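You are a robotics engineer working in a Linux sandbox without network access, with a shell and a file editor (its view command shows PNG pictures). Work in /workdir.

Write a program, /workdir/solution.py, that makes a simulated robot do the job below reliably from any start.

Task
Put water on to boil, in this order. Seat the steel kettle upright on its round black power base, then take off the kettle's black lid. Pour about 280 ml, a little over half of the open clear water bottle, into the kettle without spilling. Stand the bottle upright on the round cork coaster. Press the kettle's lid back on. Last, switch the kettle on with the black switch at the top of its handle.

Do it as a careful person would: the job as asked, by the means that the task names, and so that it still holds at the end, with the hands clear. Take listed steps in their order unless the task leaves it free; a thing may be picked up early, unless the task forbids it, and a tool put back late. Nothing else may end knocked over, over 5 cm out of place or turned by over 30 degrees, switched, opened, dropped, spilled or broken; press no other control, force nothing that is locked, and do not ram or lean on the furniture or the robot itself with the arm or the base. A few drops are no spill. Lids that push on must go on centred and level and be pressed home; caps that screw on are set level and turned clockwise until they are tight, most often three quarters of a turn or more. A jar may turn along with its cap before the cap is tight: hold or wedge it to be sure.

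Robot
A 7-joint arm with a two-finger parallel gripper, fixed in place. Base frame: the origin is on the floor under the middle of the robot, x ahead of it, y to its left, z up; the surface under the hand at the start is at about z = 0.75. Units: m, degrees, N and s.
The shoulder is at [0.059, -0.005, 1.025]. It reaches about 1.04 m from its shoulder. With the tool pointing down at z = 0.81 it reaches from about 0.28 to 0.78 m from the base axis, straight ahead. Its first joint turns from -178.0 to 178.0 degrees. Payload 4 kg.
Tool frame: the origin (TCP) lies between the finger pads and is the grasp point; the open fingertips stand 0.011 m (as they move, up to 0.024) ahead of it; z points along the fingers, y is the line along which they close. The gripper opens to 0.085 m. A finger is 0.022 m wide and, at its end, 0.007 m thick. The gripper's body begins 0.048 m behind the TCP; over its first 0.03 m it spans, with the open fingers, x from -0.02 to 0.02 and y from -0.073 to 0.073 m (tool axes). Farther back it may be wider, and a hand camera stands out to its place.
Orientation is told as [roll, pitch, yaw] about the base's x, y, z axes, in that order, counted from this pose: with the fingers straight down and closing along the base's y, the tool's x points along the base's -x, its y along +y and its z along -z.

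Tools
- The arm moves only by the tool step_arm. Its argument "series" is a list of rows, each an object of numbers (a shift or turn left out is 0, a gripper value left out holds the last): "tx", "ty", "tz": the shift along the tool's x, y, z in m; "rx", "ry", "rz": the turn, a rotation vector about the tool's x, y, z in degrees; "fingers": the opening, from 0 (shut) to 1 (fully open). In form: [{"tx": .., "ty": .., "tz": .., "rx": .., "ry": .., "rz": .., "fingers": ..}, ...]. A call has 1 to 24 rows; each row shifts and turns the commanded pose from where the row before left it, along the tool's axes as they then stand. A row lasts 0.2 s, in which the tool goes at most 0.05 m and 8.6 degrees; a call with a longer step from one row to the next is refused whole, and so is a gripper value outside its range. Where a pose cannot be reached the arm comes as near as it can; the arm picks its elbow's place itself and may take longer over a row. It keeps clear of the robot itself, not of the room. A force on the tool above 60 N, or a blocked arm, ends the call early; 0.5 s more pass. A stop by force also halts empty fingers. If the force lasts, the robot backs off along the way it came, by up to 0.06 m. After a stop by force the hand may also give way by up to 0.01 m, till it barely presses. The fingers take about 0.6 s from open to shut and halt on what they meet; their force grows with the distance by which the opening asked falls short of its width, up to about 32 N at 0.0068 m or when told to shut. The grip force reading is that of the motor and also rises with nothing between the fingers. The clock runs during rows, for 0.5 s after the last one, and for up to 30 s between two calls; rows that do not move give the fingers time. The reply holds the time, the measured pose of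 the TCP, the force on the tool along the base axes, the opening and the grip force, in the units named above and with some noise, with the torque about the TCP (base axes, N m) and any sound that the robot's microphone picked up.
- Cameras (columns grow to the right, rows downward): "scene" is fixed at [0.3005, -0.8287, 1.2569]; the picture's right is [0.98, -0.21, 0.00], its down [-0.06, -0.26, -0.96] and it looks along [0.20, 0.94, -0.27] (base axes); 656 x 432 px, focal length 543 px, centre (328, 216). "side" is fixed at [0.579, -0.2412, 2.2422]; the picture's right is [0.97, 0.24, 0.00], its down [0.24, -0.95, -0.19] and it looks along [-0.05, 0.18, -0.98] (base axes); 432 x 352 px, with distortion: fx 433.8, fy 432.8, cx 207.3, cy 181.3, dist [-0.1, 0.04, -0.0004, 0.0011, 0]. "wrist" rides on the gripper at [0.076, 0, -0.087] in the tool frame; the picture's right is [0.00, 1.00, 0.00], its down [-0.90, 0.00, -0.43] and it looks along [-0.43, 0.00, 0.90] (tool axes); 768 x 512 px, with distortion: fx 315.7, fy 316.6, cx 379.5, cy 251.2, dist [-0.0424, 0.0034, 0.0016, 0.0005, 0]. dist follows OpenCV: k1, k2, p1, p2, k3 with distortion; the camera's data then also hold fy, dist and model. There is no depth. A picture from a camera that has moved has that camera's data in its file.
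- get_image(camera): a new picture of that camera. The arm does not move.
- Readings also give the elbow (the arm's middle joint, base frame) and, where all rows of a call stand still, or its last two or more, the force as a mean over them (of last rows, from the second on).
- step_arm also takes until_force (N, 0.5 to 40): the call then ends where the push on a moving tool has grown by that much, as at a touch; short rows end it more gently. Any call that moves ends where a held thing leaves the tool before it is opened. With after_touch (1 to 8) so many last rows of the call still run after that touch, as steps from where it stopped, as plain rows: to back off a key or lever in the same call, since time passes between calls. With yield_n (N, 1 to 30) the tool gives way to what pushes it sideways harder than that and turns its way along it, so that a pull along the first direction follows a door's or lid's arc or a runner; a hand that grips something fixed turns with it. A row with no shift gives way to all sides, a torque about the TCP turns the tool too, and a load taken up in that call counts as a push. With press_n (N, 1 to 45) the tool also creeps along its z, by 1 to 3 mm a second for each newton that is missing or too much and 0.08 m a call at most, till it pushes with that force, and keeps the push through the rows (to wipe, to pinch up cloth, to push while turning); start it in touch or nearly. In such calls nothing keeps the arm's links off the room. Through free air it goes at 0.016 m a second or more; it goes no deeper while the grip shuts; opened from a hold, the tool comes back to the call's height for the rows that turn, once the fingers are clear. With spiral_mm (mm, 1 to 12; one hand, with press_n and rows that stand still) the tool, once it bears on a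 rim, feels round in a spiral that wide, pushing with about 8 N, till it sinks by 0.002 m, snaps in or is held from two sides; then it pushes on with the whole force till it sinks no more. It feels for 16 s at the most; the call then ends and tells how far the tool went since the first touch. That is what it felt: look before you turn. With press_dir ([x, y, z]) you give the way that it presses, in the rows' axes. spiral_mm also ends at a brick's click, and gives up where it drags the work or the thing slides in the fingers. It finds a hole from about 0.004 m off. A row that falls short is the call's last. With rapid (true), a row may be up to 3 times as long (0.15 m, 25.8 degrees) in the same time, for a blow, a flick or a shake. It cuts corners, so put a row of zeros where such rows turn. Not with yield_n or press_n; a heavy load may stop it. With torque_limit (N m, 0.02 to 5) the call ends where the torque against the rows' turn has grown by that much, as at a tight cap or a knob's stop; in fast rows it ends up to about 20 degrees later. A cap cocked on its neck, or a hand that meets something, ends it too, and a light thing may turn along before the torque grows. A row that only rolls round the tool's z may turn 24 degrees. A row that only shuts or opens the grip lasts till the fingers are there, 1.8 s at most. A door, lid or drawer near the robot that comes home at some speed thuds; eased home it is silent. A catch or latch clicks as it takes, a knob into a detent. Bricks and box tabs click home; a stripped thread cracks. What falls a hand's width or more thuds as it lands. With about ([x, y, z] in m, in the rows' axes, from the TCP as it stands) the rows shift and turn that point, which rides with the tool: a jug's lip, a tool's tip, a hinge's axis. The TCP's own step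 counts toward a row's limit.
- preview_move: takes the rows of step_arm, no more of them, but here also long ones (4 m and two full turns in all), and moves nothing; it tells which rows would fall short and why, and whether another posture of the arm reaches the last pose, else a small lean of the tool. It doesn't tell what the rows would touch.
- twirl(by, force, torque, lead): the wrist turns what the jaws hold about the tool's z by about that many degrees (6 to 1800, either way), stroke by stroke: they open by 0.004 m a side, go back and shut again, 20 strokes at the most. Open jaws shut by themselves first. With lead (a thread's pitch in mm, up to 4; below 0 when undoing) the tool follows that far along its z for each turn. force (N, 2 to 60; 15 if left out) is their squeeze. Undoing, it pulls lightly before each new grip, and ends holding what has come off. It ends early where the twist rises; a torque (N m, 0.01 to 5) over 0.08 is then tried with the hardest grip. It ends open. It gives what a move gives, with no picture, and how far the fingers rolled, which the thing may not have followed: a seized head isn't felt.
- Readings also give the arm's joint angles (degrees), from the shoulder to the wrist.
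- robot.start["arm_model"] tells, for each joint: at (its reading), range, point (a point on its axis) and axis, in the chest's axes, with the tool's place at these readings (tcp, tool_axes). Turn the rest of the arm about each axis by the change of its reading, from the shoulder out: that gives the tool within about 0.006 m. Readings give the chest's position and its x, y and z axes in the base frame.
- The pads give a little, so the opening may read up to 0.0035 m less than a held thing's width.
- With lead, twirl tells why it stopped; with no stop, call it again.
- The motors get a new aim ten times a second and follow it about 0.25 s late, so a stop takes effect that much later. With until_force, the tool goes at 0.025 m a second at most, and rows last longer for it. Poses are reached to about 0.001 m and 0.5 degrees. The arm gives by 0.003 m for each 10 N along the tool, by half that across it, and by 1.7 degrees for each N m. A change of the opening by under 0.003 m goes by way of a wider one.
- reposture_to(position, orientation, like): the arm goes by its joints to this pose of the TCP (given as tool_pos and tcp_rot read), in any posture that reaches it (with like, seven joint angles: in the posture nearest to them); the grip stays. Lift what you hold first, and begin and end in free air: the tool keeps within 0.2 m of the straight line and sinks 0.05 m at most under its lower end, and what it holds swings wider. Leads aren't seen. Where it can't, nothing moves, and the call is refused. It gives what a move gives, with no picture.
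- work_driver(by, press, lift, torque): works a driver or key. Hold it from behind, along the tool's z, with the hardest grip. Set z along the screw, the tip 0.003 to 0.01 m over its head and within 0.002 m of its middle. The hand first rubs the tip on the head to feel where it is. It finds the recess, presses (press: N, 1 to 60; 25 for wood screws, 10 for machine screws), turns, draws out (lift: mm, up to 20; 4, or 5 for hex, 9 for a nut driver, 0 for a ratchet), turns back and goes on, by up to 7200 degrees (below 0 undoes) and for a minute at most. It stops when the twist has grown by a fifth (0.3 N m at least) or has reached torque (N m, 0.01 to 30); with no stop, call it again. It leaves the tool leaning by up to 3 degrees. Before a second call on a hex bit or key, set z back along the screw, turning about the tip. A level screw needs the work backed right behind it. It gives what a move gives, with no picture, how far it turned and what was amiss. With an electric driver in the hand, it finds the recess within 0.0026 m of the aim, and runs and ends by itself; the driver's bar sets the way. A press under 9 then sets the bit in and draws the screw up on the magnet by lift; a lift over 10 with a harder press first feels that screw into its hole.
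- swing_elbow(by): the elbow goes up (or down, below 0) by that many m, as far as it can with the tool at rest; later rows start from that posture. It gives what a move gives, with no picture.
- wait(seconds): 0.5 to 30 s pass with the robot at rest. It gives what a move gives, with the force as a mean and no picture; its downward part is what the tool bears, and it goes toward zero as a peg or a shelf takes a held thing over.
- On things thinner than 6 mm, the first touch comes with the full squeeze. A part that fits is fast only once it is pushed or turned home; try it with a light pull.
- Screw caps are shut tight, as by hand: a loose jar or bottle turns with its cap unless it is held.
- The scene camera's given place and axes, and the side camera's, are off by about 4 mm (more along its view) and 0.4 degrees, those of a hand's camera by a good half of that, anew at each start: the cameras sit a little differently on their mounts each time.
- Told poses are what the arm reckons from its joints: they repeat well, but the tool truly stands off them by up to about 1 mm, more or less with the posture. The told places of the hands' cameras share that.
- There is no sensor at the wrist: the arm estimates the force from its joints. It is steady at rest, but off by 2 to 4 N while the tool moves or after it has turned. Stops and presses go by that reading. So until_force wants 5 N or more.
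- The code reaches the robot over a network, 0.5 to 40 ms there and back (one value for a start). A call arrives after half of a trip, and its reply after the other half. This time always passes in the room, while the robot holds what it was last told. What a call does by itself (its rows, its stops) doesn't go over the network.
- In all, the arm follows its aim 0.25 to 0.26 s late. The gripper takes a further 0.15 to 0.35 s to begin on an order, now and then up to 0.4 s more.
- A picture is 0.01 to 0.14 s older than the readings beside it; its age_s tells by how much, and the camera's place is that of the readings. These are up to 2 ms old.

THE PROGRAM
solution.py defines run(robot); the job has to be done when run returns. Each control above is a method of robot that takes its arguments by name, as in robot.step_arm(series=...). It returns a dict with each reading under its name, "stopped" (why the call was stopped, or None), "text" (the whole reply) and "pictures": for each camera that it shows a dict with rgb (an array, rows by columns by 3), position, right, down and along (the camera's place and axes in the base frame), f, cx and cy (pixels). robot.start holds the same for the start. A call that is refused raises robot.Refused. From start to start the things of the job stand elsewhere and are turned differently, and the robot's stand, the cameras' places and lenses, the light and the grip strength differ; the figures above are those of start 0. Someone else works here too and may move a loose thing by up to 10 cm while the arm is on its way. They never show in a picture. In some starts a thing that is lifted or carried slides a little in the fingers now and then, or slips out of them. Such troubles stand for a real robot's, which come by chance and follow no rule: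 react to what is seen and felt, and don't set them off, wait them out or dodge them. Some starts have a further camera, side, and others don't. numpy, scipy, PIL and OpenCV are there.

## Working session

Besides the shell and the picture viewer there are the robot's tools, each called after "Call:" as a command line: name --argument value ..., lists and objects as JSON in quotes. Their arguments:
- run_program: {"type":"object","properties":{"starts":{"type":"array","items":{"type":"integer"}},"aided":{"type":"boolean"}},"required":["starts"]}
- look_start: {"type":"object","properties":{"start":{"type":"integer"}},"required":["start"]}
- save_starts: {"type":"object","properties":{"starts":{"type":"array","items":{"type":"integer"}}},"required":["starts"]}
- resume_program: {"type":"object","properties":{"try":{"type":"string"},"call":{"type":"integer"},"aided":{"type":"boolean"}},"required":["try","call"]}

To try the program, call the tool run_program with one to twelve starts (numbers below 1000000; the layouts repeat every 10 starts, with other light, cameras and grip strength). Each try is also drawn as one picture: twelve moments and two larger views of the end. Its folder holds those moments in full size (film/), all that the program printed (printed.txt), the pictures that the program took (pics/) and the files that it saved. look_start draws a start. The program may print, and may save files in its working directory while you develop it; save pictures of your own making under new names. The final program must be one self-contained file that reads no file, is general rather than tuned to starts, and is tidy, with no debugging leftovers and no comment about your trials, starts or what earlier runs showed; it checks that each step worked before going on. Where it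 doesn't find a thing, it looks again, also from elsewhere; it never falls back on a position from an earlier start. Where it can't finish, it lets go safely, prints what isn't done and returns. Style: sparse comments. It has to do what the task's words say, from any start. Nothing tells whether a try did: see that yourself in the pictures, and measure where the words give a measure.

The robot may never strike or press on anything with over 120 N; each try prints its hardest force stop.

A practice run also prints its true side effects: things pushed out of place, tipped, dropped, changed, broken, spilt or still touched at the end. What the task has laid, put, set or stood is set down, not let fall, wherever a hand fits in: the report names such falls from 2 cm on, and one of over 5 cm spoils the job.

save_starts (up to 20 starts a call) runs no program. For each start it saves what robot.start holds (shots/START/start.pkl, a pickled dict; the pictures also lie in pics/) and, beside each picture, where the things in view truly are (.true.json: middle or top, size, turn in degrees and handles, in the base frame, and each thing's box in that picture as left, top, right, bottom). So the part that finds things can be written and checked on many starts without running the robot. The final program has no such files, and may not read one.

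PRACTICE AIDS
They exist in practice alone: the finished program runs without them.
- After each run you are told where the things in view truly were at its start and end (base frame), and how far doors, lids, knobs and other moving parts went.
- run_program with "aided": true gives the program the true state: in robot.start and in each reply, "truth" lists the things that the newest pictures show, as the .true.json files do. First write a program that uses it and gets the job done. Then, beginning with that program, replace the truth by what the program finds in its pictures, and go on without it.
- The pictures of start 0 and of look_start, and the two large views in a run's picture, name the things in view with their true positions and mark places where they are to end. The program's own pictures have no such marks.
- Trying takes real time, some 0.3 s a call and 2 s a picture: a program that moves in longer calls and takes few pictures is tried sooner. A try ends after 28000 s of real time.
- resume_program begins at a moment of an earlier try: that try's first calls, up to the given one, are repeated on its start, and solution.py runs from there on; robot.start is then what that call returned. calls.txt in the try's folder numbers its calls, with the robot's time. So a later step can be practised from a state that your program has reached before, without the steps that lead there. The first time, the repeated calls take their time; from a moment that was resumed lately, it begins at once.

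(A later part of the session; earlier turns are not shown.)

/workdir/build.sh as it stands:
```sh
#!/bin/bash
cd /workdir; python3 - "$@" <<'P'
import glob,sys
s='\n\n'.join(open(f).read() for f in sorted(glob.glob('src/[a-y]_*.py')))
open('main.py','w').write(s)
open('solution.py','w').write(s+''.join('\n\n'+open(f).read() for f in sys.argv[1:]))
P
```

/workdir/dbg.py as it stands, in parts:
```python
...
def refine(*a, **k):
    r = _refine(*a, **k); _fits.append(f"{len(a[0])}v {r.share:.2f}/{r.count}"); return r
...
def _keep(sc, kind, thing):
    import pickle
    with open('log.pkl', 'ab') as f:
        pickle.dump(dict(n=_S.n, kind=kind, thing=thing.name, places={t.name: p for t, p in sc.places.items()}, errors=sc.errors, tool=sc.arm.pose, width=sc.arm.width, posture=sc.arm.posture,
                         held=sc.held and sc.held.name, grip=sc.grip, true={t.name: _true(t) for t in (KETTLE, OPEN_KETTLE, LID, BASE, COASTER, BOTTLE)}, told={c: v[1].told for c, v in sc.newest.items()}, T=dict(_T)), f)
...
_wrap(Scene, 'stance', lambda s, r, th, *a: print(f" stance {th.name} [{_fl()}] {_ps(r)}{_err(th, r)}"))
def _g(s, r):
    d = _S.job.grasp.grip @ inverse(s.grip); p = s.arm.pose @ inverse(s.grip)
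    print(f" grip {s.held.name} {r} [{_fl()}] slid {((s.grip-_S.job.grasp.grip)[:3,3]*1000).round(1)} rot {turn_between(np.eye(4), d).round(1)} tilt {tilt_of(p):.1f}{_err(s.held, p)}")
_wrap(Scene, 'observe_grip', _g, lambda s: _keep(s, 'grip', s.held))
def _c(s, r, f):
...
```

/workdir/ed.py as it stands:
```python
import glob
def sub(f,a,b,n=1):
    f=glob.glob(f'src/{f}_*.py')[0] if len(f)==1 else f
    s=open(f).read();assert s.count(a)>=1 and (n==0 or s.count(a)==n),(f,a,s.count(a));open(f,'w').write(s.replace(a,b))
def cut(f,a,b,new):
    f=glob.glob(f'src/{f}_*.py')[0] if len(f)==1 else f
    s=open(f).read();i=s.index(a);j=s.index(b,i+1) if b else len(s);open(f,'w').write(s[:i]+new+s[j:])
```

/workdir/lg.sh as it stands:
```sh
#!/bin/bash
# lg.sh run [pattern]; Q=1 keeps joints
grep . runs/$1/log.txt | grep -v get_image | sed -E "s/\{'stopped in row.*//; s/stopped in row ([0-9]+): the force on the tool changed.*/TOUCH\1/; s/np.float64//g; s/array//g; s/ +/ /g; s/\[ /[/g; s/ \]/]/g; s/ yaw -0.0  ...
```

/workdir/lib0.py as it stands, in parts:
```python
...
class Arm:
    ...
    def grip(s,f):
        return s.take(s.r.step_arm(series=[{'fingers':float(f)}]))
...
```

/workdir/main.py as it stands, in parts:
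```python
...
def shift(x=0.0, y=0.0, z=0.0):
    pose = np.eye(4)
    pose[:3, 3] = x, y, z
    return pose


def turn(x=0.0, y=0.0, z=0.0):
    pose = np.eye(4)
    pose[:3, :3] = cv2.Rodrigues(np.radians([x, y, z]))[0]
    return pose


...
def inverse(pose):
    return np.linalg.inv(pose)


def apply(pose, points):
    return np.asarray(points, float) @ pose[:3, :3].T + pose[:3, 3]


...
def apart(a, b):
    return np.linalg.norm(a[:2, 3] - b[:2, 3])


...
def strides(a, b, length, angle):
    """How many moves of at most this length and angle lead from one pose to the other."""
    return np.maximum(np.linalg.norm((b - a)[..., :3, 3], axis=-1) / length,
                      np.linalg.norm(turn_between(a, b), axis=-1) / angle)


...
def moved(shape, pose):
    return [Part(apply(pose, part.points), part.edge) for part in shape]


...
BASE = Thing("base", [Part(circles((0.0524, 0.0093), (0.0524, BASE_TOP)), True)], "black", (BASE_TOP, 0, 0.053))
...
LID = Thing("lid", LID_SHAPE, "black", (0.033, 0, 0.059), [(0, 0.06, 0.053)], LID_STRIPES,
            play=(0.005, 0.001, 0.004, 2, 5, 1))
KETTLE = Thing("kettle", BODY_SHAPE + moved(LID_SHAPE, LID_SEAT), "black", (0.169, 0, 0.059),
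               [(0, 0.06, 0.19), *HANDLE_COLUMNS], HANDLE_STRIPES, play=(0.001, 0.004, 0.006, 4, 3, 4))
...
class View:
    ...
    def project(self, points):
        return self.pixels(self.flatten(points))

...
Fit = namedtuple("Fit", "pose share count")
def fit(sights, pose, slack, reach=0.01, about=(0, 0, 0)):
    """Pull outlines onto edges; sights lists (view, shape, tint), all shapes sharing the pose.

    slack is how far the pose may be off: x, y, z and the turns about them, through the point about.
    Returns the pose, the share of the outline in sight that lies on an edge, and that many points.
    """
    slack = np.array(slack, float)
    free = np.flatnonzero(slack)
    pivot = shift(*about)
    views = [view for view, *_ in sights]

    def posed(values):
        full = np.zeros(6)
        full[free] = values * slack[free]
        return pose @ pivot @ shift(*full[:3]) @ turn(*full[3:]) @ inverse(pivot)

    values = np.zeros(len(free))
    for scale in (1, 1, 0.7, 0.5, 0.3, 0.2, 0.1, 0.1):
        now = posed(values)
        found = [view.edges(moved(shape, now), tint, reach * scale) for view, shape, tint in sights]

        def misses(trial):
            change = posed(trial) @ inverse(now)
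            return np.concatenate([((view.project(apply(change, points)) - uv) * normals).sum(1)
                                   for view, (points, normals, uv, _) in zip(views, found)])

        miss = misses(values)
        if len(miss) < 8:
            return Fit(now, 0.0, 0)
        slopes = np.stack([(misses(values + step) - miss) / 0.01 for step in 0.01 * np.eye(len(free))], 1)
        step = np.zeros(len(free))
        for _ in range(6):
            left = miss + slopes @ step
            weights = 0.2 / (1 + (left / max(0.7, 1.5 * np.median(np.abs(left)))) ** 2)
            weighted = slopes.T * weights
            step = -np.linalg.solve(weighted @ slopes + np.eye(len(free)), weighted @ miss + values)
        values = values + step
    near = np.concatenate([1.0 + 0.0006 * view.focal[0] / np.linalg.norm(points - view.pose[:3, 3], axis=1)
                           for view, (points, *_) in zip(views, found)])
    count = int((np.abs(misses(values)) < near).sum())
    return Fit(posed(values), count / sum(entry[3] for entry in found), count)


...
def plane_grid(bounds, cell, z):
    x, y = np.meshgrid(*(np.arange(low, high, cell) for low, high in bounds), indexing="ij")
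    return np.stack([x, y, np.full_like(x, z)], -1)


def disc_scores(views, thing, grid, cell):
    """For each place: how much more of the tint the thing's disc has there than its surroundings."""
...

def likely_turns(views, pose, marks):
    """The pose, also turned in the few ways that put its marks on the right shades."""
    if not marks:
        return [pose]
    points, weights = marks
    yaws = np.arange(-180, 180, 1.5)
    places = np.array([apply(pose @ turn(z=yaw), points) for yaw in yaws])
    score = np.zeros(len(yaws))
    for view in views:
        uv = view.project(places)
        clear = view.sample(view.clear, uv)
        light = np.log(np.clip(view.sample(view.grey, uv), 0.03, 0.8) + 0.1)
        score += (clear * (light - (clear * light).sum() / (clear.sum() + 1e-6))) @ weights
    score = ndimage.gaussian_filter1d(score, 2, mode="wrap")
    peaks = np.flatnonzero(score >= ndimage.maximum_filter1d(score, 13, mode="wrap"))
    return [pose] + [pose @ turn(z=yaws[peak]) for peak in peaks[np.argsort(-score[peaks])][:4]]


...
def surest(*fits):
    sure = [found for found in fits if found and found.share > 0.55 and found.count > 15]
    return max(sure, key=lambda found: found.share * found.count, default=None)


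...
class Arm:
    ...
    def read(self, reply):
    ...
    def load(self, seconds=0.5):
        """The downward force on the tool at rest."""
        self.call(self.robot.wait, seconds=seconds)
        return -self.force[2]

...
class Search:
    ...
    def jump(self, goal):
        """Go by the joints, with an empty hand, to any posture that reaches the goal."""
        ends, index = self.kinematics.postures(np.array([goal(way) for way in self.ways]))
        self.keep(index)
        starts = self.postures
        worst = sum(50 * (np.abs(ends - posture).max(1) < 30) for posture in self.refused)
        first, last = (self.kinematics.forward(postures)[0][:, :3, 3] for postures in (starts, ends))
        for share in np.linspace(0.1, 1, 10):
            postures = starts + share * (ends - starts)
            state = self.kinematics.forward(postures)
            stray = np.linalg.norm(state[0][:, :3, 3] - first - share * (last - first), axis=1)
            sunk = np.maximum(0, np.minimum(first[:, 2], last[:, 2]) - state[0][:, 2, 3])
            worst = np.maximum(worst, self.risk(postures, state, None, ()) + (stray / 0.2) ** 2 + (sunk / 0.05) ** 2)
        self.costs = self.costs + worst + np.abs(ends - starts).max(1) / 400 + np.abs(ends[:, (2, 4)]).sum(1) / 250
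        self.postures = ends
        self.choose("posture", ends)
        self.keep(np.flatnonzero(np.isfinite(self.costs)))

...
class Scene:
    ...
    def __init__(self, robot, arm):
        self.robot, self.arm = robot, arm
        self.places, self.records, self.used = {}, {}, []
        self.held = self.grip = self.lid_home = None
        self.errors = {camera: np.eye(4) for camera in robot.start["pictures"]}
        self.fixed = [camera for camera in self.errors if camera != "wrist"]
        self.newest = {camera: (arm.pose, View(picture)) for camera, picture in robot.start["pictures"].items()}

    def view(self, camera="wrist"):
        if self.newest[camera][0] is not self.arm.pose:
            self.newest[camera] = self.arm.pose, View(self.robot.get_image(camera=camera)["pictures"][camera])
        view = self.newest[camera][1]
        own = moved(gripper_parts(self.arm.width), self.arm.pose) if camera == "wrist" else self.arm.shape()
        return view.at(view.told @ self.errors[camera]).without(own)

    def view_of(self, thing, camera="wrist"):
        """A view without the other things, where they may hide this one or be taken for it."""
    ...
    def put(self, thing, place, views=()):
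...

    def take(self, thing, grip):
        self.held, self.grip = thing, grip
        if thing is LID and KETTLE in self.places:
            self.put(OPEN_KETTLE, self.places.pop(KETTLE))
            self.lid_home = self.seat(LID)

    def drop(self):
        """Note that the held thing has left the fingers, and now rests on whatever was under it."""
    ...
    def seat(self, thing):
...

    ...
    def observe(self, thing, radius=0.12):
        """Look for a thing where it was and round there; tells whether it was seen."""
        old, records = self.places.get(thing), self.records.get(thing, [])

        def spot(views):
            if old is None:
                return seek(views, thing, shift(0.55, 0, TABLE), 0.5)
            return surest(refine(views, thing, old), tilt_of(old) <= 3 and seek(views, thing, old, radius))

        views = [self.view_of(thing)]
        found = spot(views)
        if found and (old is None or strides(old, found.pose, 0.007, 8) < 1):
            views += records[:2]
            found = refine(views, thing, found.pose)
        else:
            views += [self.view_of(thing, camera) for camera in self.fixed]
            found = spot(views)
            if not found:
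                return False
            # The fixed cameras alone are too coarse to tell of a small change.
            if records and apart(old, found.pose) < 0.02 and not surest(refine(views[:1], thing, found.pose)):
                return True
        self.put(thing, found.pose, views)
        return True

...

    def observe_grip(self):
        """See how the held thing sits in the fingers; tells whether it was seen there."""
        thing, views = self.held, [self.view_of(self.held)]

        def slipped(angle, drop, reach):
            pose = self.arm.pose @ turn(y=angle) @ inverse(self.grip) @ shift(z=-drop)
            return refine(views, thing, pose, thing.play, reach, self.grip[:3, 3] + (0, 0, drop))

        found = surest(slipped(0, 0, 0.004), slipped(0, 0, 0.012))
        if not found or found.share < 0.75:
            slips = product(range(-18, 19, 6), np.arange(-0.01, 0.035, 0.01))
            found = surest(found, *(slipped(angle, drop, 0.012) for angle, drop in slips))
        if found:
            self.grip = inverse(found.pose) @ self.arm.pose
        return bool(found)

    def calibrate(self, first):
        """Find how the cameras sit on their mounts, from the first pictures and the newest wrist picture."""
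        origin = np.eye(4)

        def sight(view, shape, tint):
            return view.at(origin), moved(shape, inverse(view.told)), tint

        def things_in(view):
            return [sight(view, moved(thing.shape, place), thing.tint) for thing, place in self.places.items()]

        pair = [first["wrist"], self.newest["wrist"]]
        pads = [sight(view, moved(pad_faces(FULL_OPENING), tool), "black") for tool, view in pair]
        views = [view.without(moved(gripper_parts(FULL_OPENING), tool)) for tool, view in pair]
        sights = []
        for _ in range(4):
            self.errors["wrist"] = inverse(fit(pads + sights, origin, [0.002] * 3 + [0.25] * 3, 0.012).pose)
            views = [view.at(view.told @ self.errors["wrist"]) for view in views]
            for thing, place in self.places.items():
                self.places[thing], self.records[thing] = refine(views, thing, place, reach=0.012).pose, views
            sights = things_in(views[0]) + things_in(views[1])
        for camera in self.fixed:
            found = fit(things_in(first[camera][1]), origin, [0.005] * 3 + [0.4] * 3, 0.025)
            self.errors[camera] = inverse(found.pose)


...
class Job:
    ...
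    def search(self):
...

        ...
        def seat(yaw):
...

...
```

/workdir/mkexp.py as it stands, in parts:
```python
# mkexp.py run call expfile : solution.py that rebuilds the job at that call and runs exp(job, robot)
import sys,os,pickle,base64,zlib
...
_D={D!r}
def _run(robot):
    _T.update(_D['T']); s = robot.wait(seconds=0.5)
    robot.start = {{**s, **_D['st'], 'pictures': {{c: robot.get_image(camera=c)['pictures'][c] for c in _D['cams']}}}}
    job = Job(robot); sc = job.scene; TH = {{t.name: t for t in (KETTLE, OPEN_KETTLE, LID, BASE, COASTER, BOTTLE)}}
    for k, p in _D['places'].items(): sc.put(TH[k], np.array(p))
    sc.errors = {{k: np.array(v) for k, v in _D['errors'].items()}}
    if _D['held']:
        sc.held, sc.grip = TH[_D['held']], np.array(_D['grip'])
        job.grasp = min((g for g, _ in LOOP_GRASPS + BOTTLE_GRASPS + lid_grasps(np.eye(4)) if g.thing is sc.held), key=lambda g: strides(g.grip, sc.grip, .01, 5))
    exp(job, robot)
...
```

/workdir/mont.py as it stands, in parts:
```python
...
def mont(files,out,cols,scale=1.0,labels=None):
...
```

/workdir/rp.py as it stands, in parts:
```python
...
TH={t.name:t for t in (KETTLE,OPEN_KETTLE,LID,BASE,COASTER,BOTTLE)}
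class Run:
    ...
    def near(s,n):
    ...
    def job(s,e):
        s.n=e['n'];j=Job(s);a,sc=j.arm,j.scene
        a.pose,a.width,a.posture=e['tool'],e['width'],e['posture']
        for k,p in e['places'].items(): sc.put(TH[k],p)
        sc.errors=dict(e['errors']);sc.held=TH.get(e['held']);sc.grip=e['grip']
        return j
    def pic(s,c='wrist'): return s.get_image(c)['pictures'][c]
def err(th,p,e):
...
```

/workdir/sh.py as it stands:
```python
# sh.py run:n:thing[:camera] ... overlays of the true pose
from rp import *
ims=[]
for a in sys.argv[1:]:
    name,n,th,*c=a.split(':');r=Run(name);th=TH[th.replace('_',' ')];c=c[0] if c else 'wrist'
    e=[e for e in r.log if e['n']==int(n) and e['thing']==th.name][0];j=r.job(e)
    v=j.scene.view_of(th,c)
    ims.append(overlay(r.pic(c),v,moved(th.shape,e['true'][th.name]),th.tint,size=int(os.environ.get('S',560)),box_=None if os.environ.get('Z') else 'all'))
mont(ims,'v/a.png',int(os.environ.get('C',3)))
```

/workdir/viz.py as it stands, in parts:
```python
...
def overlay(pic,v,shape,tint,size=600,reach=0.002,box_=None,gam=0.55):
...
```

View /workdir/v/a.png

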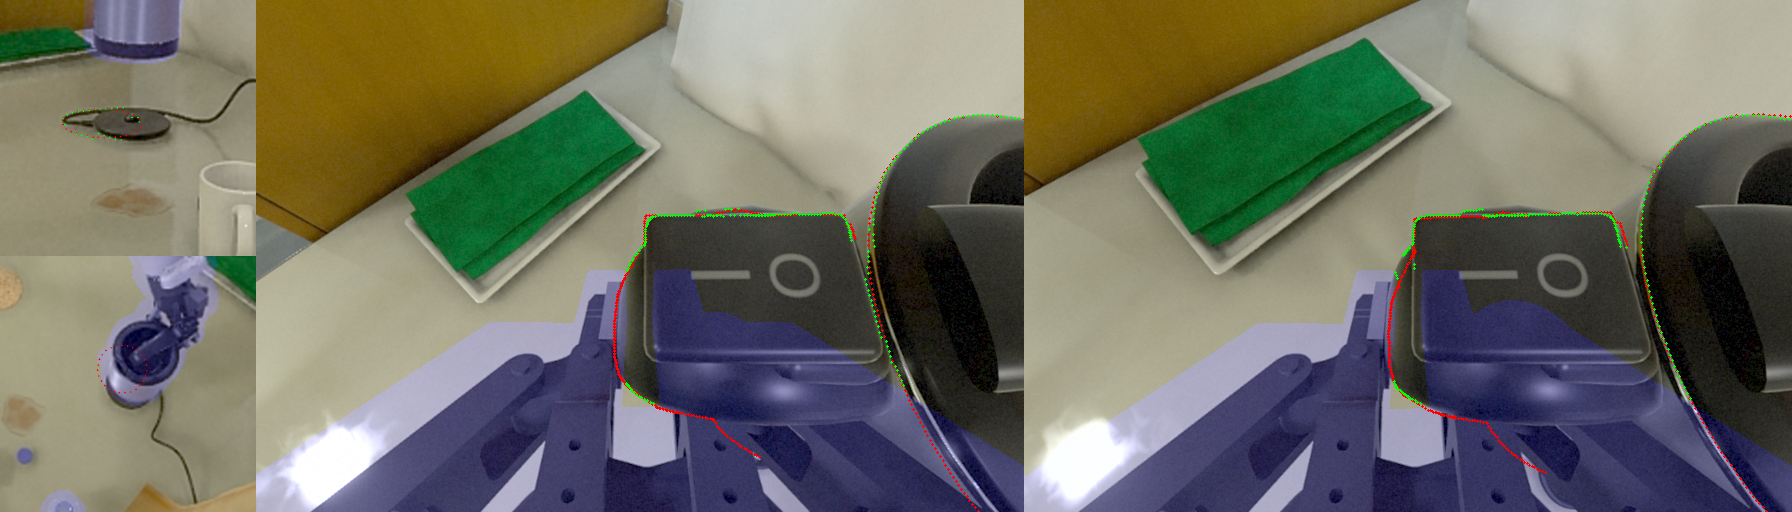

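```bash
cd /workdir; for r in runs/021_*; do r=$(basename $r); echo $r; W=125 ./lg.sh $r '== open_k|pop|snap|Setb' | sed '/== open_k/q' | grep -v '==' ; done; W=150 ./lg.sh 021_start112 'grip|TOUCH|Setb|obs base' | grep -B5 'too early'
```

```text
021_start100
 #25 t67.8 step6 p[.7195 .16 .8546] F[-2.9 -1.6 .9] w0.0148/24 T[.658 .202 .839]/-34/0 pop 
021_start111
021_start112
Setback: the base was not where it had been seen.
 #80 t110.0 step6 p[.7481 -.1214 .8548] F[-1.7 -.6 -.4] w0.0144/34 T[.682 -.156 .839]/29/0 pop 
Setback: the base was not where it had been seen.
Setback: the kettle met something too early.
Setback: the base was not where it had been seen.
021_start113
 #13 t30.4 step5 p[.5621 .2012 .8756] F[-1.5 3.4 -3.2] w0.0147/31 T[.56 .127 .859]/90/1 pop 
Setback: the kettle met something too early.
021_start114
021_start115
 #26 t62.9 step7 p[.4662 .2336 .9709] F[-.8 -1. -6.1] w0.0148/20 T[.54 .233 .956]/-179/1 pop 
021_start116
021_start117
021_start118
 #32 t50.9 step6 p[.7166 .0176 .8679] F[.5 . -.8] w0.0327/0 T[.782 -.02 .852]/151/0 pop 
021_start119
 grip kettle [1v .73/263 1v .76/275] slid [.6 6.4 15.7] rot [15.6 -.9 4.2] tilt .4 ERR [-2.8 19.1 -3.3] dyaw 4.0 tt 5
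 obs base [1v .00/0 ..6.. 1v .00/0] [.6549 .0006 .75] ERR [.9 -.4 .]
 grip kettle [1v .73/261 1v .77/272] slid [. 6.3 15.7] rot [15.7 -.8 4.2] tilt .4 ERR [-2.1 18.1 -2.6] dyaw 3.8 tt 5
 #176 t218.3 step18 p[.5533 -.0028 .8907] F[.8 . -2.3] w0.0164/35 T[.628 -.01 .862]/176/5 TOUCH7
 grip kettle [1v .73/264 1v .75/271] slid [.3 6.2 15.6] rot [15.7 -.8 4.2] tilt .4 ERR [-2.4 18.8 -2.5] dyaw 3.9 tt 5
Setback: the kettle met something too early.
```

```bash
cd /workdir; for r in 100 112 113 116; do echo $r; Q=1 W=190 ./lg.sh 021_start$r '#|plan|Setb|==' | grep -B4 -A5 'refused' | grep -E 'plan|==|repo|step' | sed -E 's/F\[[^]]*\]//; s/ T\[.*//'; done
```

```text
100
 #129 t241.1 step9 p[.3681 -.0998 .8959]  w0.0850/0 q[-55 47 5 108 136 -85 -16]
 #131 t243.2 step7 p[.3671 -.0994 1.0703]  w0.0850/0 q[-54 28 5 102 136 -104 -34]
== close_kettle t=243.2
 plan cost 1.51 of 7 cpu .0 {posture: ([-64, -11, -50, 94, 162, -59, -163])}
== recover t=243.2
 #133 t244.6 step3 p[.3672 -.0995 1.0698]  w0.0850/0 q[-54 28 5 102 136 -104 -33]
== close_kettle t=244.6
 plan cost 3.28 of 7 cpu .0 {posture: ([68, -16, 50, 96, 24, 61, -21])}
 #134 t253.8 repo0 p[.4995 .0044 1.1998]  w0.0850/0 q[64 -14 47 96 21 60 -19]
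112
 #301 t376.1 step7 p[.5538 -.055 .8758]  w0.0331/0 q[-35 58 -3 75 134 -88 -33]
 #303 t378.9 step7 p[.5536 -.054 1.0704]  w0.0331/0 q[-35 43 -3 66 132 -104 -51]
== open_kettle t=378.9
 plan cost 1.47 of 7 cpu .0 {posture: ([-64, -11, -50, 94, 162, -59, -163])}
== recover t=378.9
 #305 t380.9 step3 p[.5535 -.0541 1.0706]  w0.0331/0 q[-35 43 -4 66 132 -104 -51]
== open_kettle t=380.9
 plan cost 3.81 of 7 cpu .0 {posture: ([0, -7, 0, 95, 0, 57, 0])}
 #306 t391.6 repo0 p[.5001 .0005 1.2001]  w0.0331/0 q[2 -7 2 95 0 57 0]
 #386 t515.8 step9 p[.2966 -.103 .9063]  w0.0848/0 q[-68 46 -15 106 157 -83 -23]
 #388 t517.9 step7 p[.2963 -.1018 1.0708]  w0.0848/0 q[-70 28 -17 99 152 -106 -34]
== close_kettle t=517.9
 plan cost 1.52 of 7 cpu .0 {posture: ([-64, -11, -50, 94, 162, -59, -163])}
== recover t=517.9
 #390 t519.2 step3 p[.2965 -.1019 1.0703]  w0.0848/0 q[-70 28 -17 99 152 -106 -34]
== close_kettle t=519.2
 plan cost 3.68 of 7 cpu .0 {posture: ([30, -9, 25, 96, 7, 57, -6])}
 #391 t528.6 repo0 p[.5 .0007 1.2005]  w0.0848/0 q[27 -8 22 96 6 57 -5]
113
 #78 t126.5 step7 p[.5996 .0866 .8769]  w0.0333/0 q[-45 51 -48 106 150 -21 -71]
 #80 t129.1 step7 p[.6008 .0868 1.07]  w0.0333/0 q[-46 29 -47 93 150 -49 -90]
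== open_kettle t=129.1
 plan cost 1.62 of 8 cpu .0 {posture: ([-55, -11, -50, 94, 164, -59, -165])}
== recover t=129.1
 #82 t131.0 step3 p[.6008 .0868 1.0699]  w0.0333/0 q[-46 29 -47 93 150 -49 -89]
== open_kettle t=131.0
 plan cost 3.18 of 8 cpu .0 {posture: ([39, -9, 25, 96, 8, 57, -8])}
 #83 t139.0 repo0 p[.4957 .0633 1.2002]  w0.0333/0 q[38 -8 24 96 8 58 -8]
116
 #33 t59.1 step7 p[.5369 .1945 .8743]  w0.0337/0 q[-39 52 -60 124 152 9 -85]
 #35 t61.7 step7 p[.5371 .1946 1.0698]  w0.0337/0 q[-43 18 -56 109 143 -31 -97]
== open_kettle t=61.7
 plan cost 2.05 of 8 cpu .0 {posture: ([-43, -10, -50, 93, 166, -58, -169])}
== recover t=61.7
 #37 t63.8 step3 p[.537 .1946 1.0698]  w0.0337/0 q[-44 18 -56 109 143 -31 -97]
== open_kettle t=63.8
 plan cost 2.82 of 8 cpu .0 {posture: ([86, -14, 50, 96, 24, 61, -23])}
 #38 t71.2 repo0 p[.4793 .1433 1.2004]  w0.0337/0 q[81 -13 47 96 21 60 -20]
```

```bash
cd /workdir; cat > t22.py <<'E'
import glob,re,sys
for d in sorted(sum((glob.glob(f'runs/{a}*') for a in sys.argv[1:]),[])):
    try: L=open(d+'/log.txt').read().split('== open_kettle')[0].split('\n')
    except: continue
    g=None;ev=[];ff=None;prev=''
    for l in L:
        m=re.search(r"'grasp': '([-\d/]+)'",l)
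        if m: g=m[1]
        m=re.search(r'w0\.01[456]\d/(\d+)',l)
        if m: ff=m[1]
        if "pop" in l and '#' in l:
            w0,w1=[float(re.search(r' w([\d.]+)',x)[1]) for x in (prev,l)];z0,z1=[float(re.search(r'p\[([^]]*)\]',x)[1].split()[2]) for x in (prev,l)]
            ev.append(g+(' close' if w1<w0-.005 else ' open' if w1>w0+.005 else f' move z{z0:.3f}->{z1:.3f}'))
        if ' w0.' in l: prev=l
    print(d[5:],g,ff,*ev)
E
python3 t22.py 01[234] 021; python3 -c "
import pickle;print(pickle.load(open('shots/0/start.pkl','rb'))['arm_model']['range'])"; cat runs/0{13,14,21}*/log.txt | grep ' repo' | sed -E 's/.* q\[([^]]*)\].*/\1/' | awk '{m=0;for(i=1;i<=7;i+=2){a=$i<0?-$i:$i;if(a>m)m=a}; if(m>152) print}' | head -20
```

```text
012_start0 90/48 32
012_start2 -90/48 22 -90/48 open
012_start4 -90/48 27
012_start8 -90/48 32
013_start1 -90/48 20 -90/48 open
013_start3 -90/48 33 -90/48 close
013_start4 -90/60 27
013_start5 -90/48 29
013_start6 -90/48 24 -90/48 open
013_start8 -90/48 33
014_start100 90/48 28
014_start101 -90/48 27
014_start102 -90/60 20
014_start103 -90/48 35 -90/48 open
014_start104 -90/60 23
014_start105 -90/60 37
014_start106 -90/48 30
014_start107 90/48 45 90/48 open
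014_start108 -90/48 31
014_start109 -90/48 37 -90/48 move z0.972->0.972
021_start100 90/48 24 90/48 close
021_start111 -90/48 22
021_start112 -90/60 33 -90/48 close
021_start113 -90/48 31 -90/48 move z0.855->0.876
021_start114 -90/60 35
021_start115 -90/48 21 -90/48 move z0.875->0.971
021_start116 -90/48 30
021_start117 90/48 34
021_start118 -90/48 26 -90/48 open
021_start119 -90/48 37
[[-175.0, 175.0], [-126.0, 126.0], [-175.0, 175.0], [2.0, 145.0], [-175.0, 175.0], [-117.0, 117.0], [-175.0, 175.0]]
  67  -16   50   96 -156  -61  159
  -2   45  -51   48 -155  -92   55
  6  50 -51  38  42  88 164
  70  -16   51   96 -155  -61  158
 -27   19  -50   87 -155  -80   94
  68  -16   51   96 -155  -61  159
  -6   43  -51   51 -156  -92   58
  66  -16   50   96 -156  -61  159
  69  -16   51   96 -155  -61  158
  7  50 -51  37  42  88 165
  70  -16   51   96 -155  -61  158
 -32   24  -50   82 -159  -73  160
  69  -16   50   96 -156  -61  159
 -58  -11  -51   94  163  -59 -164
 -80  -10  -49   94  162  -59 -161
 -82  -10  -50   94  161  -59 -160
 -81  -10  -50   93  162  -60 -161
  78  -15   51   96 -155  -61  157
  69  -16   51   96 -154  -61  158
  -6   44  -52   51 -155  -92   58
```

```bash
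cd /workdir; cat > t23.py <<'E'
# chained grip estimates under variants
from rp import *
import inspect
src=inspect.getsource(main.fit)
def mk(model):
    s=src.replace("        step = np.zeros(len(free))\n","        step = np.zeros(len(free))\n        sc = np.concatenate([np.hypot(1, %g * view.focal[0] / np.linalg.norm(points - view.pose[:3, 3], axis=1)) for view, (points, *_) in zip(views, found)])\n        miss = miss / sc; slopes = slopes / sc[:, None]\n"%model)
    ns=dict(vars(main));exec(s,ns);return ns['fit']
F0,F1=main.fit,mk(0.0006)
th=TH[sys.argv[1]]
V={'kettle':[('old',F0,th.play,th.play),('w',F1,th.play,th.play),
   ('tight',F0,(.002,.002,.003,.5,.5,3),(0,.0001,.004,3,.1,.1)),
   ('wtight',F1,(.002,.002,.003,.5,.5,3),(.0002,.0003,.004,3,.5,.5)),
   ('wmid',F1,(.001,.001,.004,2,1,2),(.001,.001,.004,2,1,2)),
   ('wmid2',F1,(.002,.002,.003,.5,.5,3),(0,0,.004,3,0,1))],
   'lid':[('old',F0,th.play,th.play),('w',F1,th.play,th.play)],
   'bottle':[('old',F0,th.play,th.play),('w',F1,th.play,th.play),('diff',F1,(.002,.002,.003,0,0,0),(0.0003,.0005,.008,0,3,0)),('diff2',F1,(.001,.001,.002,0,0,0),(0,0,.008,1,3,0))]}[th.name]
out={v[0]:[] for v in V};names=[]
for name in sys.argv[2:]:
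    r=Run(os.path.basename(name));G=None
    for e in r.log:
        if not e['held']: G=None
        if e['kind']!='grip' or e['thing']!=th.name: continue
        j=r.job(e);sc=j.scene;v=sc.view_of(th);first=G is None
        if first: G={x[0]:sc.grip for x in V}
        names.append(f"{r.name[:3]}_{r.name[9:]}:{e['n']}")
        for n,F,p0,p1 in V:
            f=surest(*(F([(v,th.shape,th.tint)],j.arm.pose@inverse(G[n]),p0 if first else p1,reach,G[n][:3,3]) for reach in (.004,.012)))
            if f: G[n]=inverse(f.pose)@j.arm.pose
            out[n].append([*err(th,j.arm.pose@inverse(G[n]),e),f.share if f else 0])
for n,o in out.items():
    o=np.array(o);d=np.hypot(o[:,0],o[:,1]);w=np.argsort(-d)[:4]
    print(n,len(o),'xy',np.percentile(d,[50,80,90,95]).round(1),'z',np.percentile(abs(o[:,2]),[50,95]).round(1),'share',np.percentile(o[:,4],[5,50]).round(2),[f'{names[i]}={d[i]:.0f}' for i in w])
E
python3 t23.py kettle runs/01[34]_* runs/021_start{100,111,113,114,115,116,117,118,119} & python3 t23.py kettle runs/021_start112;  python3 t23.py bottle runs/01[34]_* runs/021_*; python3 t23.py lid runs/013_* runs/021_*; wait
```

```text
old 51 xy [ 5.4 28.  91.  92.3] z [ 2.2 30.4] share [0.   0.94] ['021_112:172=93', '021_112:176=93', '021_112:168=93', '021_112:180=92']
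w 51 xy [ 5.2 29.6 33.6 36.9] z [ 2.5 28.6] share [0.62 0.94] ['021_112:176=40', '021_112:180=38', '021_112:182=37', '021_112:184=36']
tight 51 xy [ 3.2 33.9 48.7 49.3] z [ 1.8 39.8] share [0.64 0.8 ] ['021_112:150=54', '021_112:182=50', '021_112:184=49', '021_112:176=49']
wtight 51 xy [ 3.  29.2 30.  30.5] z [ 1.9 17. ] share [0.   0.91] ['021_112:146=34', '021_112:150=33', '021_112:182=31', '021_112:168=30']
wmid 51 xy [ 2.3 28.9 29.7 30.2] z [ 1.7 17.1] share [0.   0.94] ['021_112:146=34', '021_112:150=32', '021_112:182=31', '021_112:168=30']
wmid2 51 xy [ 3.6 29.2 30.  30.5] z [ 2.1 17. ] share [0.   0.75] ['021_112:146=34', '021_112:150=33', '021_112:182=31', '021_112:168=30']
old 108 xy [1.6 2.5 3.2 4.4] z [1.4 2.7] share [0.82 0.92] ['021_113:26=13', '021_113:30=12', '021_113:22=11', '014_101:27=6']
w 108 xy [1.1 2.3 2.9 3.3] z [1.3 2.3] share [0.83 0.93] ['014_101:27=6', '014_101:24=5', '013_3:16=4', '013_8:20=3']
tight 108 xy [1.7 3.9 5.8 7.2] z [1.3 3.6] share [0.61 0.89] ['021_100:31=10', '021_100:29=9', '021_100:35=9', '013_3:24=8']
wtight 108 xy [1.5 2.7 4.5 5.6] z [1.3 3.6] share [0.66 0.92] ['021_100:31=10', '021_100:29=9', '021_114:13=8', '021_100:35=8']
wmid 108 xy [1.6 3.4 7.7 8.9] z [1.1 2.7] share [0.71 0.91] ['014_101:31=15', '014_101:35=14', '014_107:33=12', '014_100:26=9']
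wmid2 108 xy [1.4 2.4 2.9 3.4] z [1.1 2.4] share [0.57 0.91] ['014_101:35=14', '021_114:13=8', '014_101:31=6', '014_101:27=6']
old 191 xy [2.5 3.8 6.2 7.7] z [1.4 3.2] share [0.78 0.99] ['014_105:107=9', '021_117:133=9', '014_107:118=8', '014_107:114=8']
w 191 xy [2.3 3.7 4.9 6.8] z [1.4 3. ] share [0.78 0.99] ['014_105:107=9', '014_105:116=8', '014_107:118=8', '021_117:133=8']
diff 191 xy [2.4 3.4 3.9 4.5] z [1.3 2.8] share [0.78 0.99] ['014_105:107=6', '014_107:105=5', '014_105:116=5', '021_117:133=5']
diff2 191 xy [1.8 3.2 3.6 3.8] z [1.3 2.7] share [0.73 0.99] ['014_105:107=5', '014_107:105=4', '014_102:76=4', '014_100:106=4']
old 125 xy [1.3 2.7 3.  3.4] z [0.6 2. ] share [0.95 1.  ] ['013_5:129=5', '013_5:61=4', '013_5:59=4', '013_5:57=4']
w 125 xy [1.3 2.7 3.  3.6] z [0.6 2. ] share [0.95 1.  ] ['013_5:129=5', '013_5:61=4', '013_5:59=4', '013_5:57=4']
```

```bash
cd /workdir; W=165 ./lg.sh 021_start112 '#1(3[6-9]|4[0-9]|50) |grip' | grep -A11 -E '#13[6-9]' | head -16;  python3 sh.py 021_start112:146:kettle 021_start112:146:kettle:scene
```

```text
 #136 t173.1 step1 p[.562 -.1167 1.0699] F[-.1 .6 1.5] w0.0331/0 T[.648 -.149 .839]/122/0 
 #138 t175.7 step8 p[.561 -.1184 .8647] F[1.4 . .5] w0.0331/0 T[.648 -.149 .839]/122/0 
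 #140 t178.1 step4 p[.5745 -.1082 .8626] F[-.8 -.4 .7] w0.0331/0 T[.648 -.149 .839]/122/0 
 #141 t179.8 step6 p[.6116 -.084 .8553] F[-1.5 .4 .8] w0.0331/0 T[.648 -.149 .839]/122/0 
 #142 t182.6 step6 p[.6113 -.0848 .8552] F[1.2 1.6 1.6] w0.0144/33 T[.648 -.149 .839]/122/0 
 #143 t184.2 step5 p[.6111 -.0842 .8751] F[.1 .5 -5.6] w0.0144/33 T[.648 -.149 .859]/122/0 
 grip kettle [1v .90/204 1v .93/210] slid [-.6 -.2 -1.] rot [.1 .4 -1.8] tilt .4 ERR [-1.8 .2 1.6] dyaw -1.0 tt 0
 #145 t187.0 step6 p[.6123 -.0852 .9686] F[-.4 .5 -4.] w0.0164/36 T[.645 -.153 .939]/124/20 
 #146 t188.1 step3 p[.6115 -.0837 .9695] F[. 1.1 -4.2] w0.0164/36 T[.645 -.152 .941]/124/20 
 grip kettle [1v .25/65 ..37.. 1v .36/73] slid [-.5 2.8 15.4] rot [19.9 1.1 -1.4] tilt 19.9 ERR [-4.4 .7 .4] dyaw -2.3 tt 20
 #150 t195.1 step10 p[.5556 .0041 .9678] F[-.5 -.3 -5.5] w0.0164/36 T[.631 -.002 .939]/-177/20 
 grip kettle [1v .66/220 1v .77/277] slid [.4 6.3 15.8] rot [15.4 -.9 4.4] tilt 15.9 ERR [-5.3 17.5 -8.5] dyaw 4.1 tt 20
 grip kettle [1v .74/261 1v .76/267] slid [.4 6.4 15.7] rot [15.6 -.9 4.3] tilt .3 ERR [-5.5 18.4 -3.2] dyaw 3.7 tt 5
```

View /workdir/v/a.png

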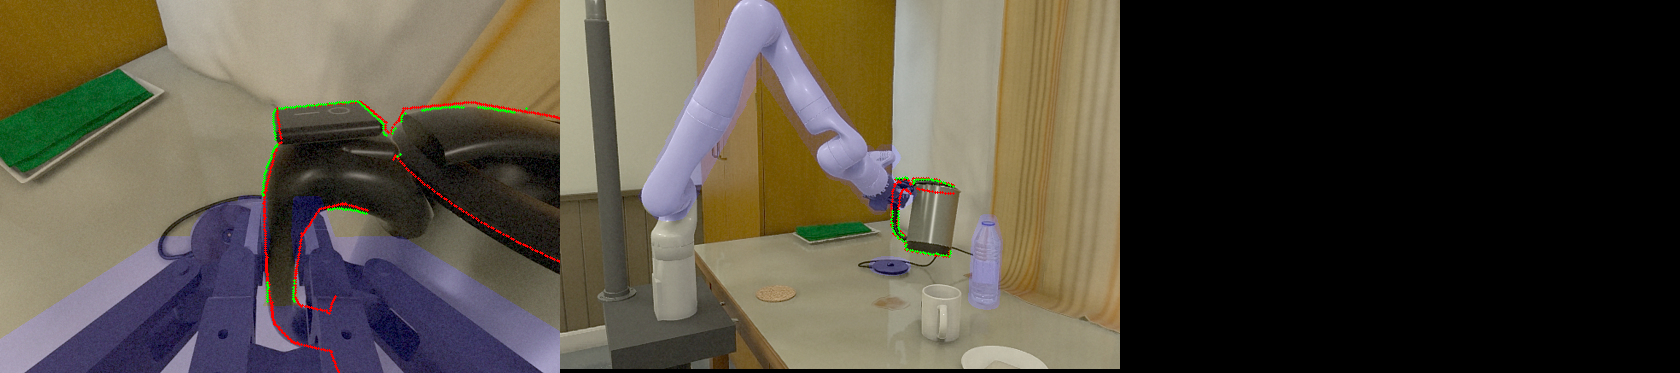

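```bash
cd /workdir; python3 - <<'E'
from ed import *
cut('c','''        def misses(trial):''','''        miss = misses(values)''','''        # An outline is good to a pixel, and to the 0.6 mm by which the shapes may be off.
        doubts = [np.hypot(1, 0.0006 * view.focal[0] / np.linalg.norm(points - view.pose[:3, 3], axis=1))
                  for view, (points, *_) in zip(views, found)]

        def misses(trial):
            change = posed(trial) @ inverse(now)
            return np.concatenate([((view.project(apply(change, points)) - uv) * normals).sum(1) / doubt
                                   for view, doubt, (points, normals, uv, _) in zip(views, doubts, found)])

''')
sub('c','''in sights]

        # An outline''','''in sights]
        # An outline''')
cut('c','    near = np.concatenate([1.0','    return Fit(posed','''    count = int((np.abs(misses(values)) < 1.35).sum())
''')
cut('f','    def observe_grip','    def calibrate','''    def observe_grip(self, play=None):
        """See how the held thing sits in the fingers; tells whether it was seen there."""
        thing, views = self.held, [self.view_of(self.held)]

        def fitted(pose, reach):
            return refine(views, thing, pose, play or thing.play, reach, (inverse(pose) @ self.arm.pose)[:3, 3])

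        def slid(angle=0, drop=0):
            return self.arm.pose @ turn(y=angle) @ inverse(self.grip) @ shift(z=-drop)

        found = surest(fitted(slid(), 0.004), fitted(slid(), 0.012))
        if not play and (not found or found.share < 0.75):
            slides = product(range(-24, 25, 6), np.arange(-0.01, 0.035, 0.01))
            found = surest(found, *(fitted(slid(*slide), 0.012) for slide in slides))
        if not found:
            return False
        if thing is KETTLE and strides(found.pose @ self.first_grip, self.arm.pose, 0.006, 4) > 1:
            views += [self.view_of(thing, camera) for camera in self.fixed]
            found = fitted(found.pose, 0.012)
        self.grip = inverse(found.pose) @ self.arm.pose
        return True

''')
sub('f','''        self.held, self.grip = thing, grip
''','''        self.held, self.grip, self.first_grip = thing, grip, grip
''')
sub('f','''            self.lid_home = self.seat(LID)
''','''            self.lid_home = self.seat(LID)
        self.observe_grip((0.001, 0.001, 0.002, 0, 0, 2 if thing.marks else 0))
''')
sub('f','self.held = self.grip = self.lid_home','self.held = self.grip = self.first_grip = self.lid_home')
sub('c','def likely_turns','''def likeness(views, thing, pose):
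    bounds = [(middle - 0.08, middle + 0.081) for middle in pose[:2, 3]]
    return disc_scores(views, thing, plane_grid(bounds, 0.002, pose[2, 3] + thing.ring[0]), 0.002)[38:43, 38:43].max()


def likely_turns''')
cut('f','            # The fixed cameras alone','        self.put(thing, found.pose, views)\n        return True','''            # The fixed cameras alone are too coarse to tell of anything but a plain change.
            if records and not surest(refine(views[:1], thing, found.pose)):
                gain = likeness(views, thing, found.pose) - likeness(views, thing, old)
                if apart(old, found.pose) < 0.02 or gain < 0.1:
                    return True
''')
sub('e','''        worst = sum(50 * (np.abs(ends - posture).max(1) < 30) for posture in self.refused)
''','''        worst = sum(50 * (np.abs(ends - posture).max(1) < 30) for posture in self.refused)
        worst = worst + 4 * (np.abs(ends[:, (4, 6)]).min(1) > 160)
''')
sub('rp.py',"sc.grip=e['grip']","sc.grip=sc.first_grip=e['grip']")
sub('mkexp.py',"np.array(_D['grip'])\n","np.array(_D['grip']); sc.first_grip = sc.grip\n")
sub('dbg.py',"def _g(s, r):","def _g(s, r, *a):")
sub('dbg.py',"lambda s: _keep(s, 'grip', s.held)","lambda s, *a: _keep(s, 'grip', s.held)")
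E
./build.sh dbg.py; cat > t24.py <<'E'
from rp import *
for a in sys.argv[1:]:
    name,lo,hi=a.split(':');r=Run(name);G=None
    for e in r.log:
        if not int(lo)<=e['n']<=int(hi): continue
        j=r.job(e);sc=j.scene
        if e['kind']!='grip':
            if e['thing']=='base': sc.records[BASE]=[sc.view_of(BASE)];print('   base',sc.observe(BASE),err(BASE,sc.places[BASE],e))
            continue
        if G is None: G=G0=sc.grip
        sc.grip,sc.first_grip=G,G0;t=time.time();ok=sc.observe_grip();G=sc.grip
        print(name,e['n'],ok,len(r.near(e['n'])),err(sc.held,j.arm.pose@inverse(G),e),round(time.time()-t,1))
E
python3 t24.py 021_start112:143:160 021_start112:13:21 013_start4:10:30
```

```text
021_start112 143 True 1 [-1.8  0.2  1.6 -1. ] 0.3
021_start112 146 True 3 [-3.2  1.  -0.1 -2.2] 4.9
   base True [10.2  6.4  0.   0. ]
021_start112 150 True 3 [-5.4 16.5 -8.3  3.9] 3.9
   base True [1.4 0.  0.  0. ]
021_start112 155 True 3 [-4.8 15.5 -2.6  3.2] 0.6
   base True [-35.4  14.1   0.    0. ]
021_start112 159 True 3 [-1.9 17.3 -2.3  3.2] 0.5
   base True [ 0.8 -0.4  0.   0. ]
021_start112 14 True 1 [ 0.6  3.1  0.8 -0.1] 0.3
   base True [0.9 0.2 0.  0. ]
021_start112 16 True 3 [ 0.7  2.9  1.7 -0.1] 0.2
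   base True [1.3 0.2 0.  0. ]
021_start112 21 True 3 [ 2.   3.   1.5 -0.3] 0.2
013_start4 13 True 1 [ 0.4  0.3 -0.8 -0.2] 0.2
013_start4 16 True 3 [ 1.4 -0.6 -1.1 -0.5] 0.5
   base True [ 1.7 -0.5  0.   0. ]
013_start4 20 True 3 [ 1.4 -0.3 -1.3 -0.4] 0.6
   base True [ 1.7 -0.5  0.   0. ]
013_start4 24 True 1 [ 1.4 -1.8 -0.8 -0.7] 0.6
```

```bash
cd /workdir; cat > t25.py <<'E'
from rp import *
r=Run('021_start112');ims=[]
e=[e for e in r.log if e['n']==150 and e['kind']=='grip'][0];j=r.job(e);sc=j.scene
A=j.arm.pose@inverse(sc.grip);V=[sc.view_of(KETTLE,c) for c in ('wrist','scene','side')]
sc.observe_grip();B=j.arm.pose@inverse(sc.grip)
for P in (A,B):
    for vs in (V[:1],V,V[1:2]):
        f=refine(vs,KETTLE,P,KETTLE.play,.004,sc.grip[:3,3]);print(len(vs),round(f.share,2),f.count,err(KETTLE,f.pose,e))
    ims+=[overlay(r.pic(c),v,moved(KETTLE.shape,P),'black',size=s) for c,v,s in zip(('wrist','scene'),V,(700,450))]
mont(ims,'v/a.png',2)
E
python3 t25.py
```

```text
1 0.68 226 [-3.5  4.1 -2.7  1.1]
3 0.7 284 [-1.4 -3.1  0.9 -1.6]
1 0.91 48 [-0.4 -5.6  3.2 -2.1]
1 0.74 264 [-5.7 17.6 -9.   4. ]
3 0.67 295 [-5.6 17.1 -8.7  4. ]
1 0.68 44 [1.4 5.8 0.1 1.8]
```

View /workdir/v/a.png

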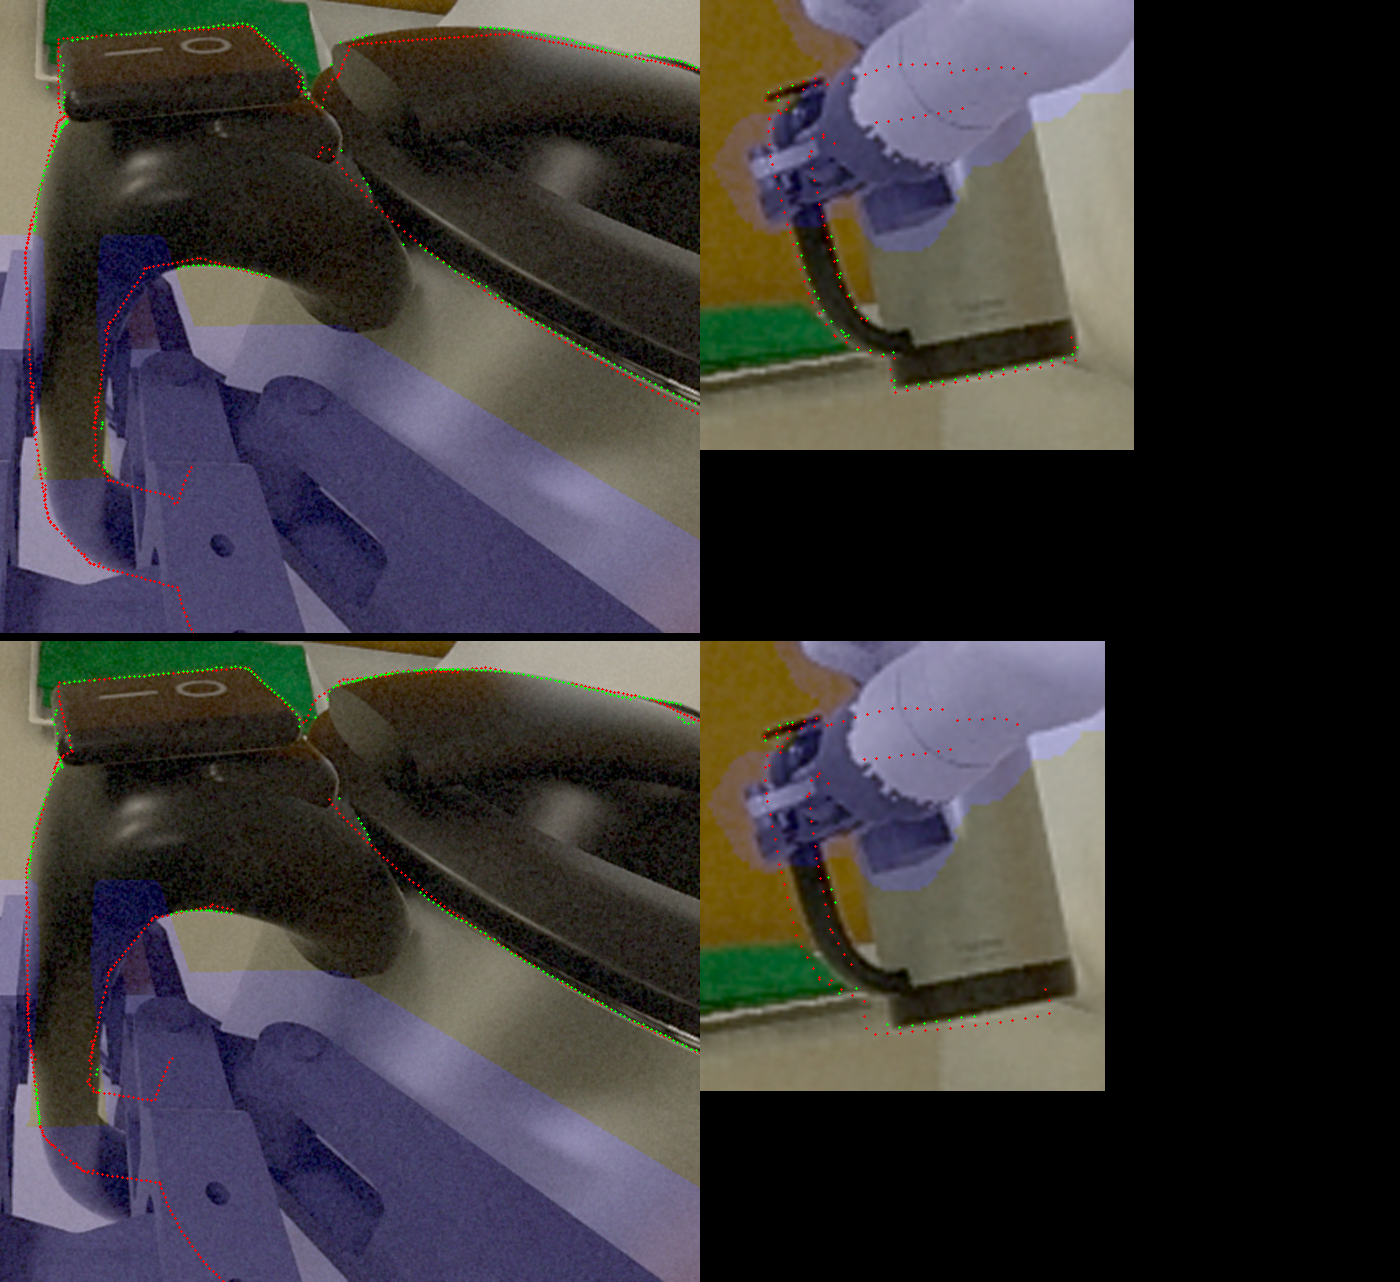

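```bash
cd /workdir; python3 - <<'E'
from ed import *
cut('f','    def observe_grip','    def calibrate','''    def observe_grip(self, play=None):
        """See how the held thing sits in the fingers; tells whether it was seen there."""
        thing, wrist = self.held, [self.view_of(self.held)]

        def fitted(views, pose, reach):
            return refine(views, thing, pose, play or thing.play, reach, (inverse(pose) @ self.arm.pose)[:3, 3])

        def slid(angle=0, drop=0):
            return self.arm.pose @ turn(y=angle) @ inverse(self.grip) @ shift(z=-drop)

        found = surest(*(fitted(wrist, slid(), reach) for reach in (0.004, 0.012)))
        if not play and (not found or found.share < 0.75):
            slides = product(range(-24, 25, 6), np.arange(-0.01, 0.035, 0.01))
            found = surest(found, *(fitted(wrist, slid(*slide), 0.012) for slide in slides))
        if not found:
            return False
        # The wrist camera does not see the kettle's foot, which swings widest in a slide.
        if thing is KETTLE and strides(found.pose @ self.first_grip, self.arm.pose, 0.007, 5) > 1:
            fixed = [self.view_of(thing, camera) for camera in self.fixed]
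            found = fitted(wrist + fixed, fitted(fixed, found.pose, 0.02).pose, 0.008)
        self.grip = inverse(found.pose) @ self.arm.pose
        return True

''')
sub('t24.py',"print('   base',","print('   base',err(BASE,sc.places[BASE],e),")
E
./build.sh dbg.py; python3 t24.py 021_start112:143:190 013_start4:10:30
```

```text
021_start112 143 True 1 [-1.8  0.2  1.6 -1. ] 0.2
021_start112 146 True 3 [-3.   1.  -0.2 -2.3] 4.5
   base [1.4 0.  0.  0. ] True [10.2  6.4  0.   0. ]
021_start112 150 True 3 [-2.2  1.7 -1.4  0. ] 4.0
   base [1.4 0.  0.  0. ] True [1.4 0.  0.  0. ]
021_start112 155 True 3 [-2.5  4.3 -0.8  0.5] 0.5
   base [-35.4  14.1   0.    0. ] True [-35.4  14.1   0.    0. ]
021_start112 159 True 3 [-1.1  6.  -0.5  0.6] 0.5
   base [-35.4  14.1   0.    0. ] True [ 0.8 -0.4  0.   0. ]
021_start112 164 True 3 [-1.   5.6 -0.9  0.5] 0.5
   base [ 0.9 -0.4  0.   0. ] True [ 0.9 -0.4  0.   0. ]
021_start112 168 True 3 [-1.5  5.9 -1.1  1. ] 0.5
   base [ 0.9 -0.4  0.   0. ] True [ 0.9 -0.4  0.   0. ]
021_start112 172 True 1 [-1.3  7.8 -1.   1.5] 0.5
021_start112 176 True 1 [-1.6  8.5 -0.9  1.6] 0.5
021_start112 180 True 1 [-1.1  7.6 -0.9  1.3] 0.5
021_start112 182 True 1 [ 2.4  7.7 -0.7  1.5] 0.5
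021_start112 184 True 1 [ 2.3  7.4 -0.3  1.3] 0.5
013_start4 13 True 1 [ 0.4  0.3 -0.8 -0.2] 0.3
013_start4 16 True 3 [ 1.4 -0.6 -1.1 -0.5] 0.6
   base [ 1.7 -0.5  0.   0. ] True [ 1.7 -0.5  0.   0. ]
013_start4 20 True 3 [ 1.4 -0.2 -1.3 -0.4] 0.6
   base [ 1.7 -0.5  0.   0. ] True [ 1.7 -0.5  0.   0. ]
013_start4 24 True 1 [ 1.4 -1.8 -0.8 -0.7] 0.6
```

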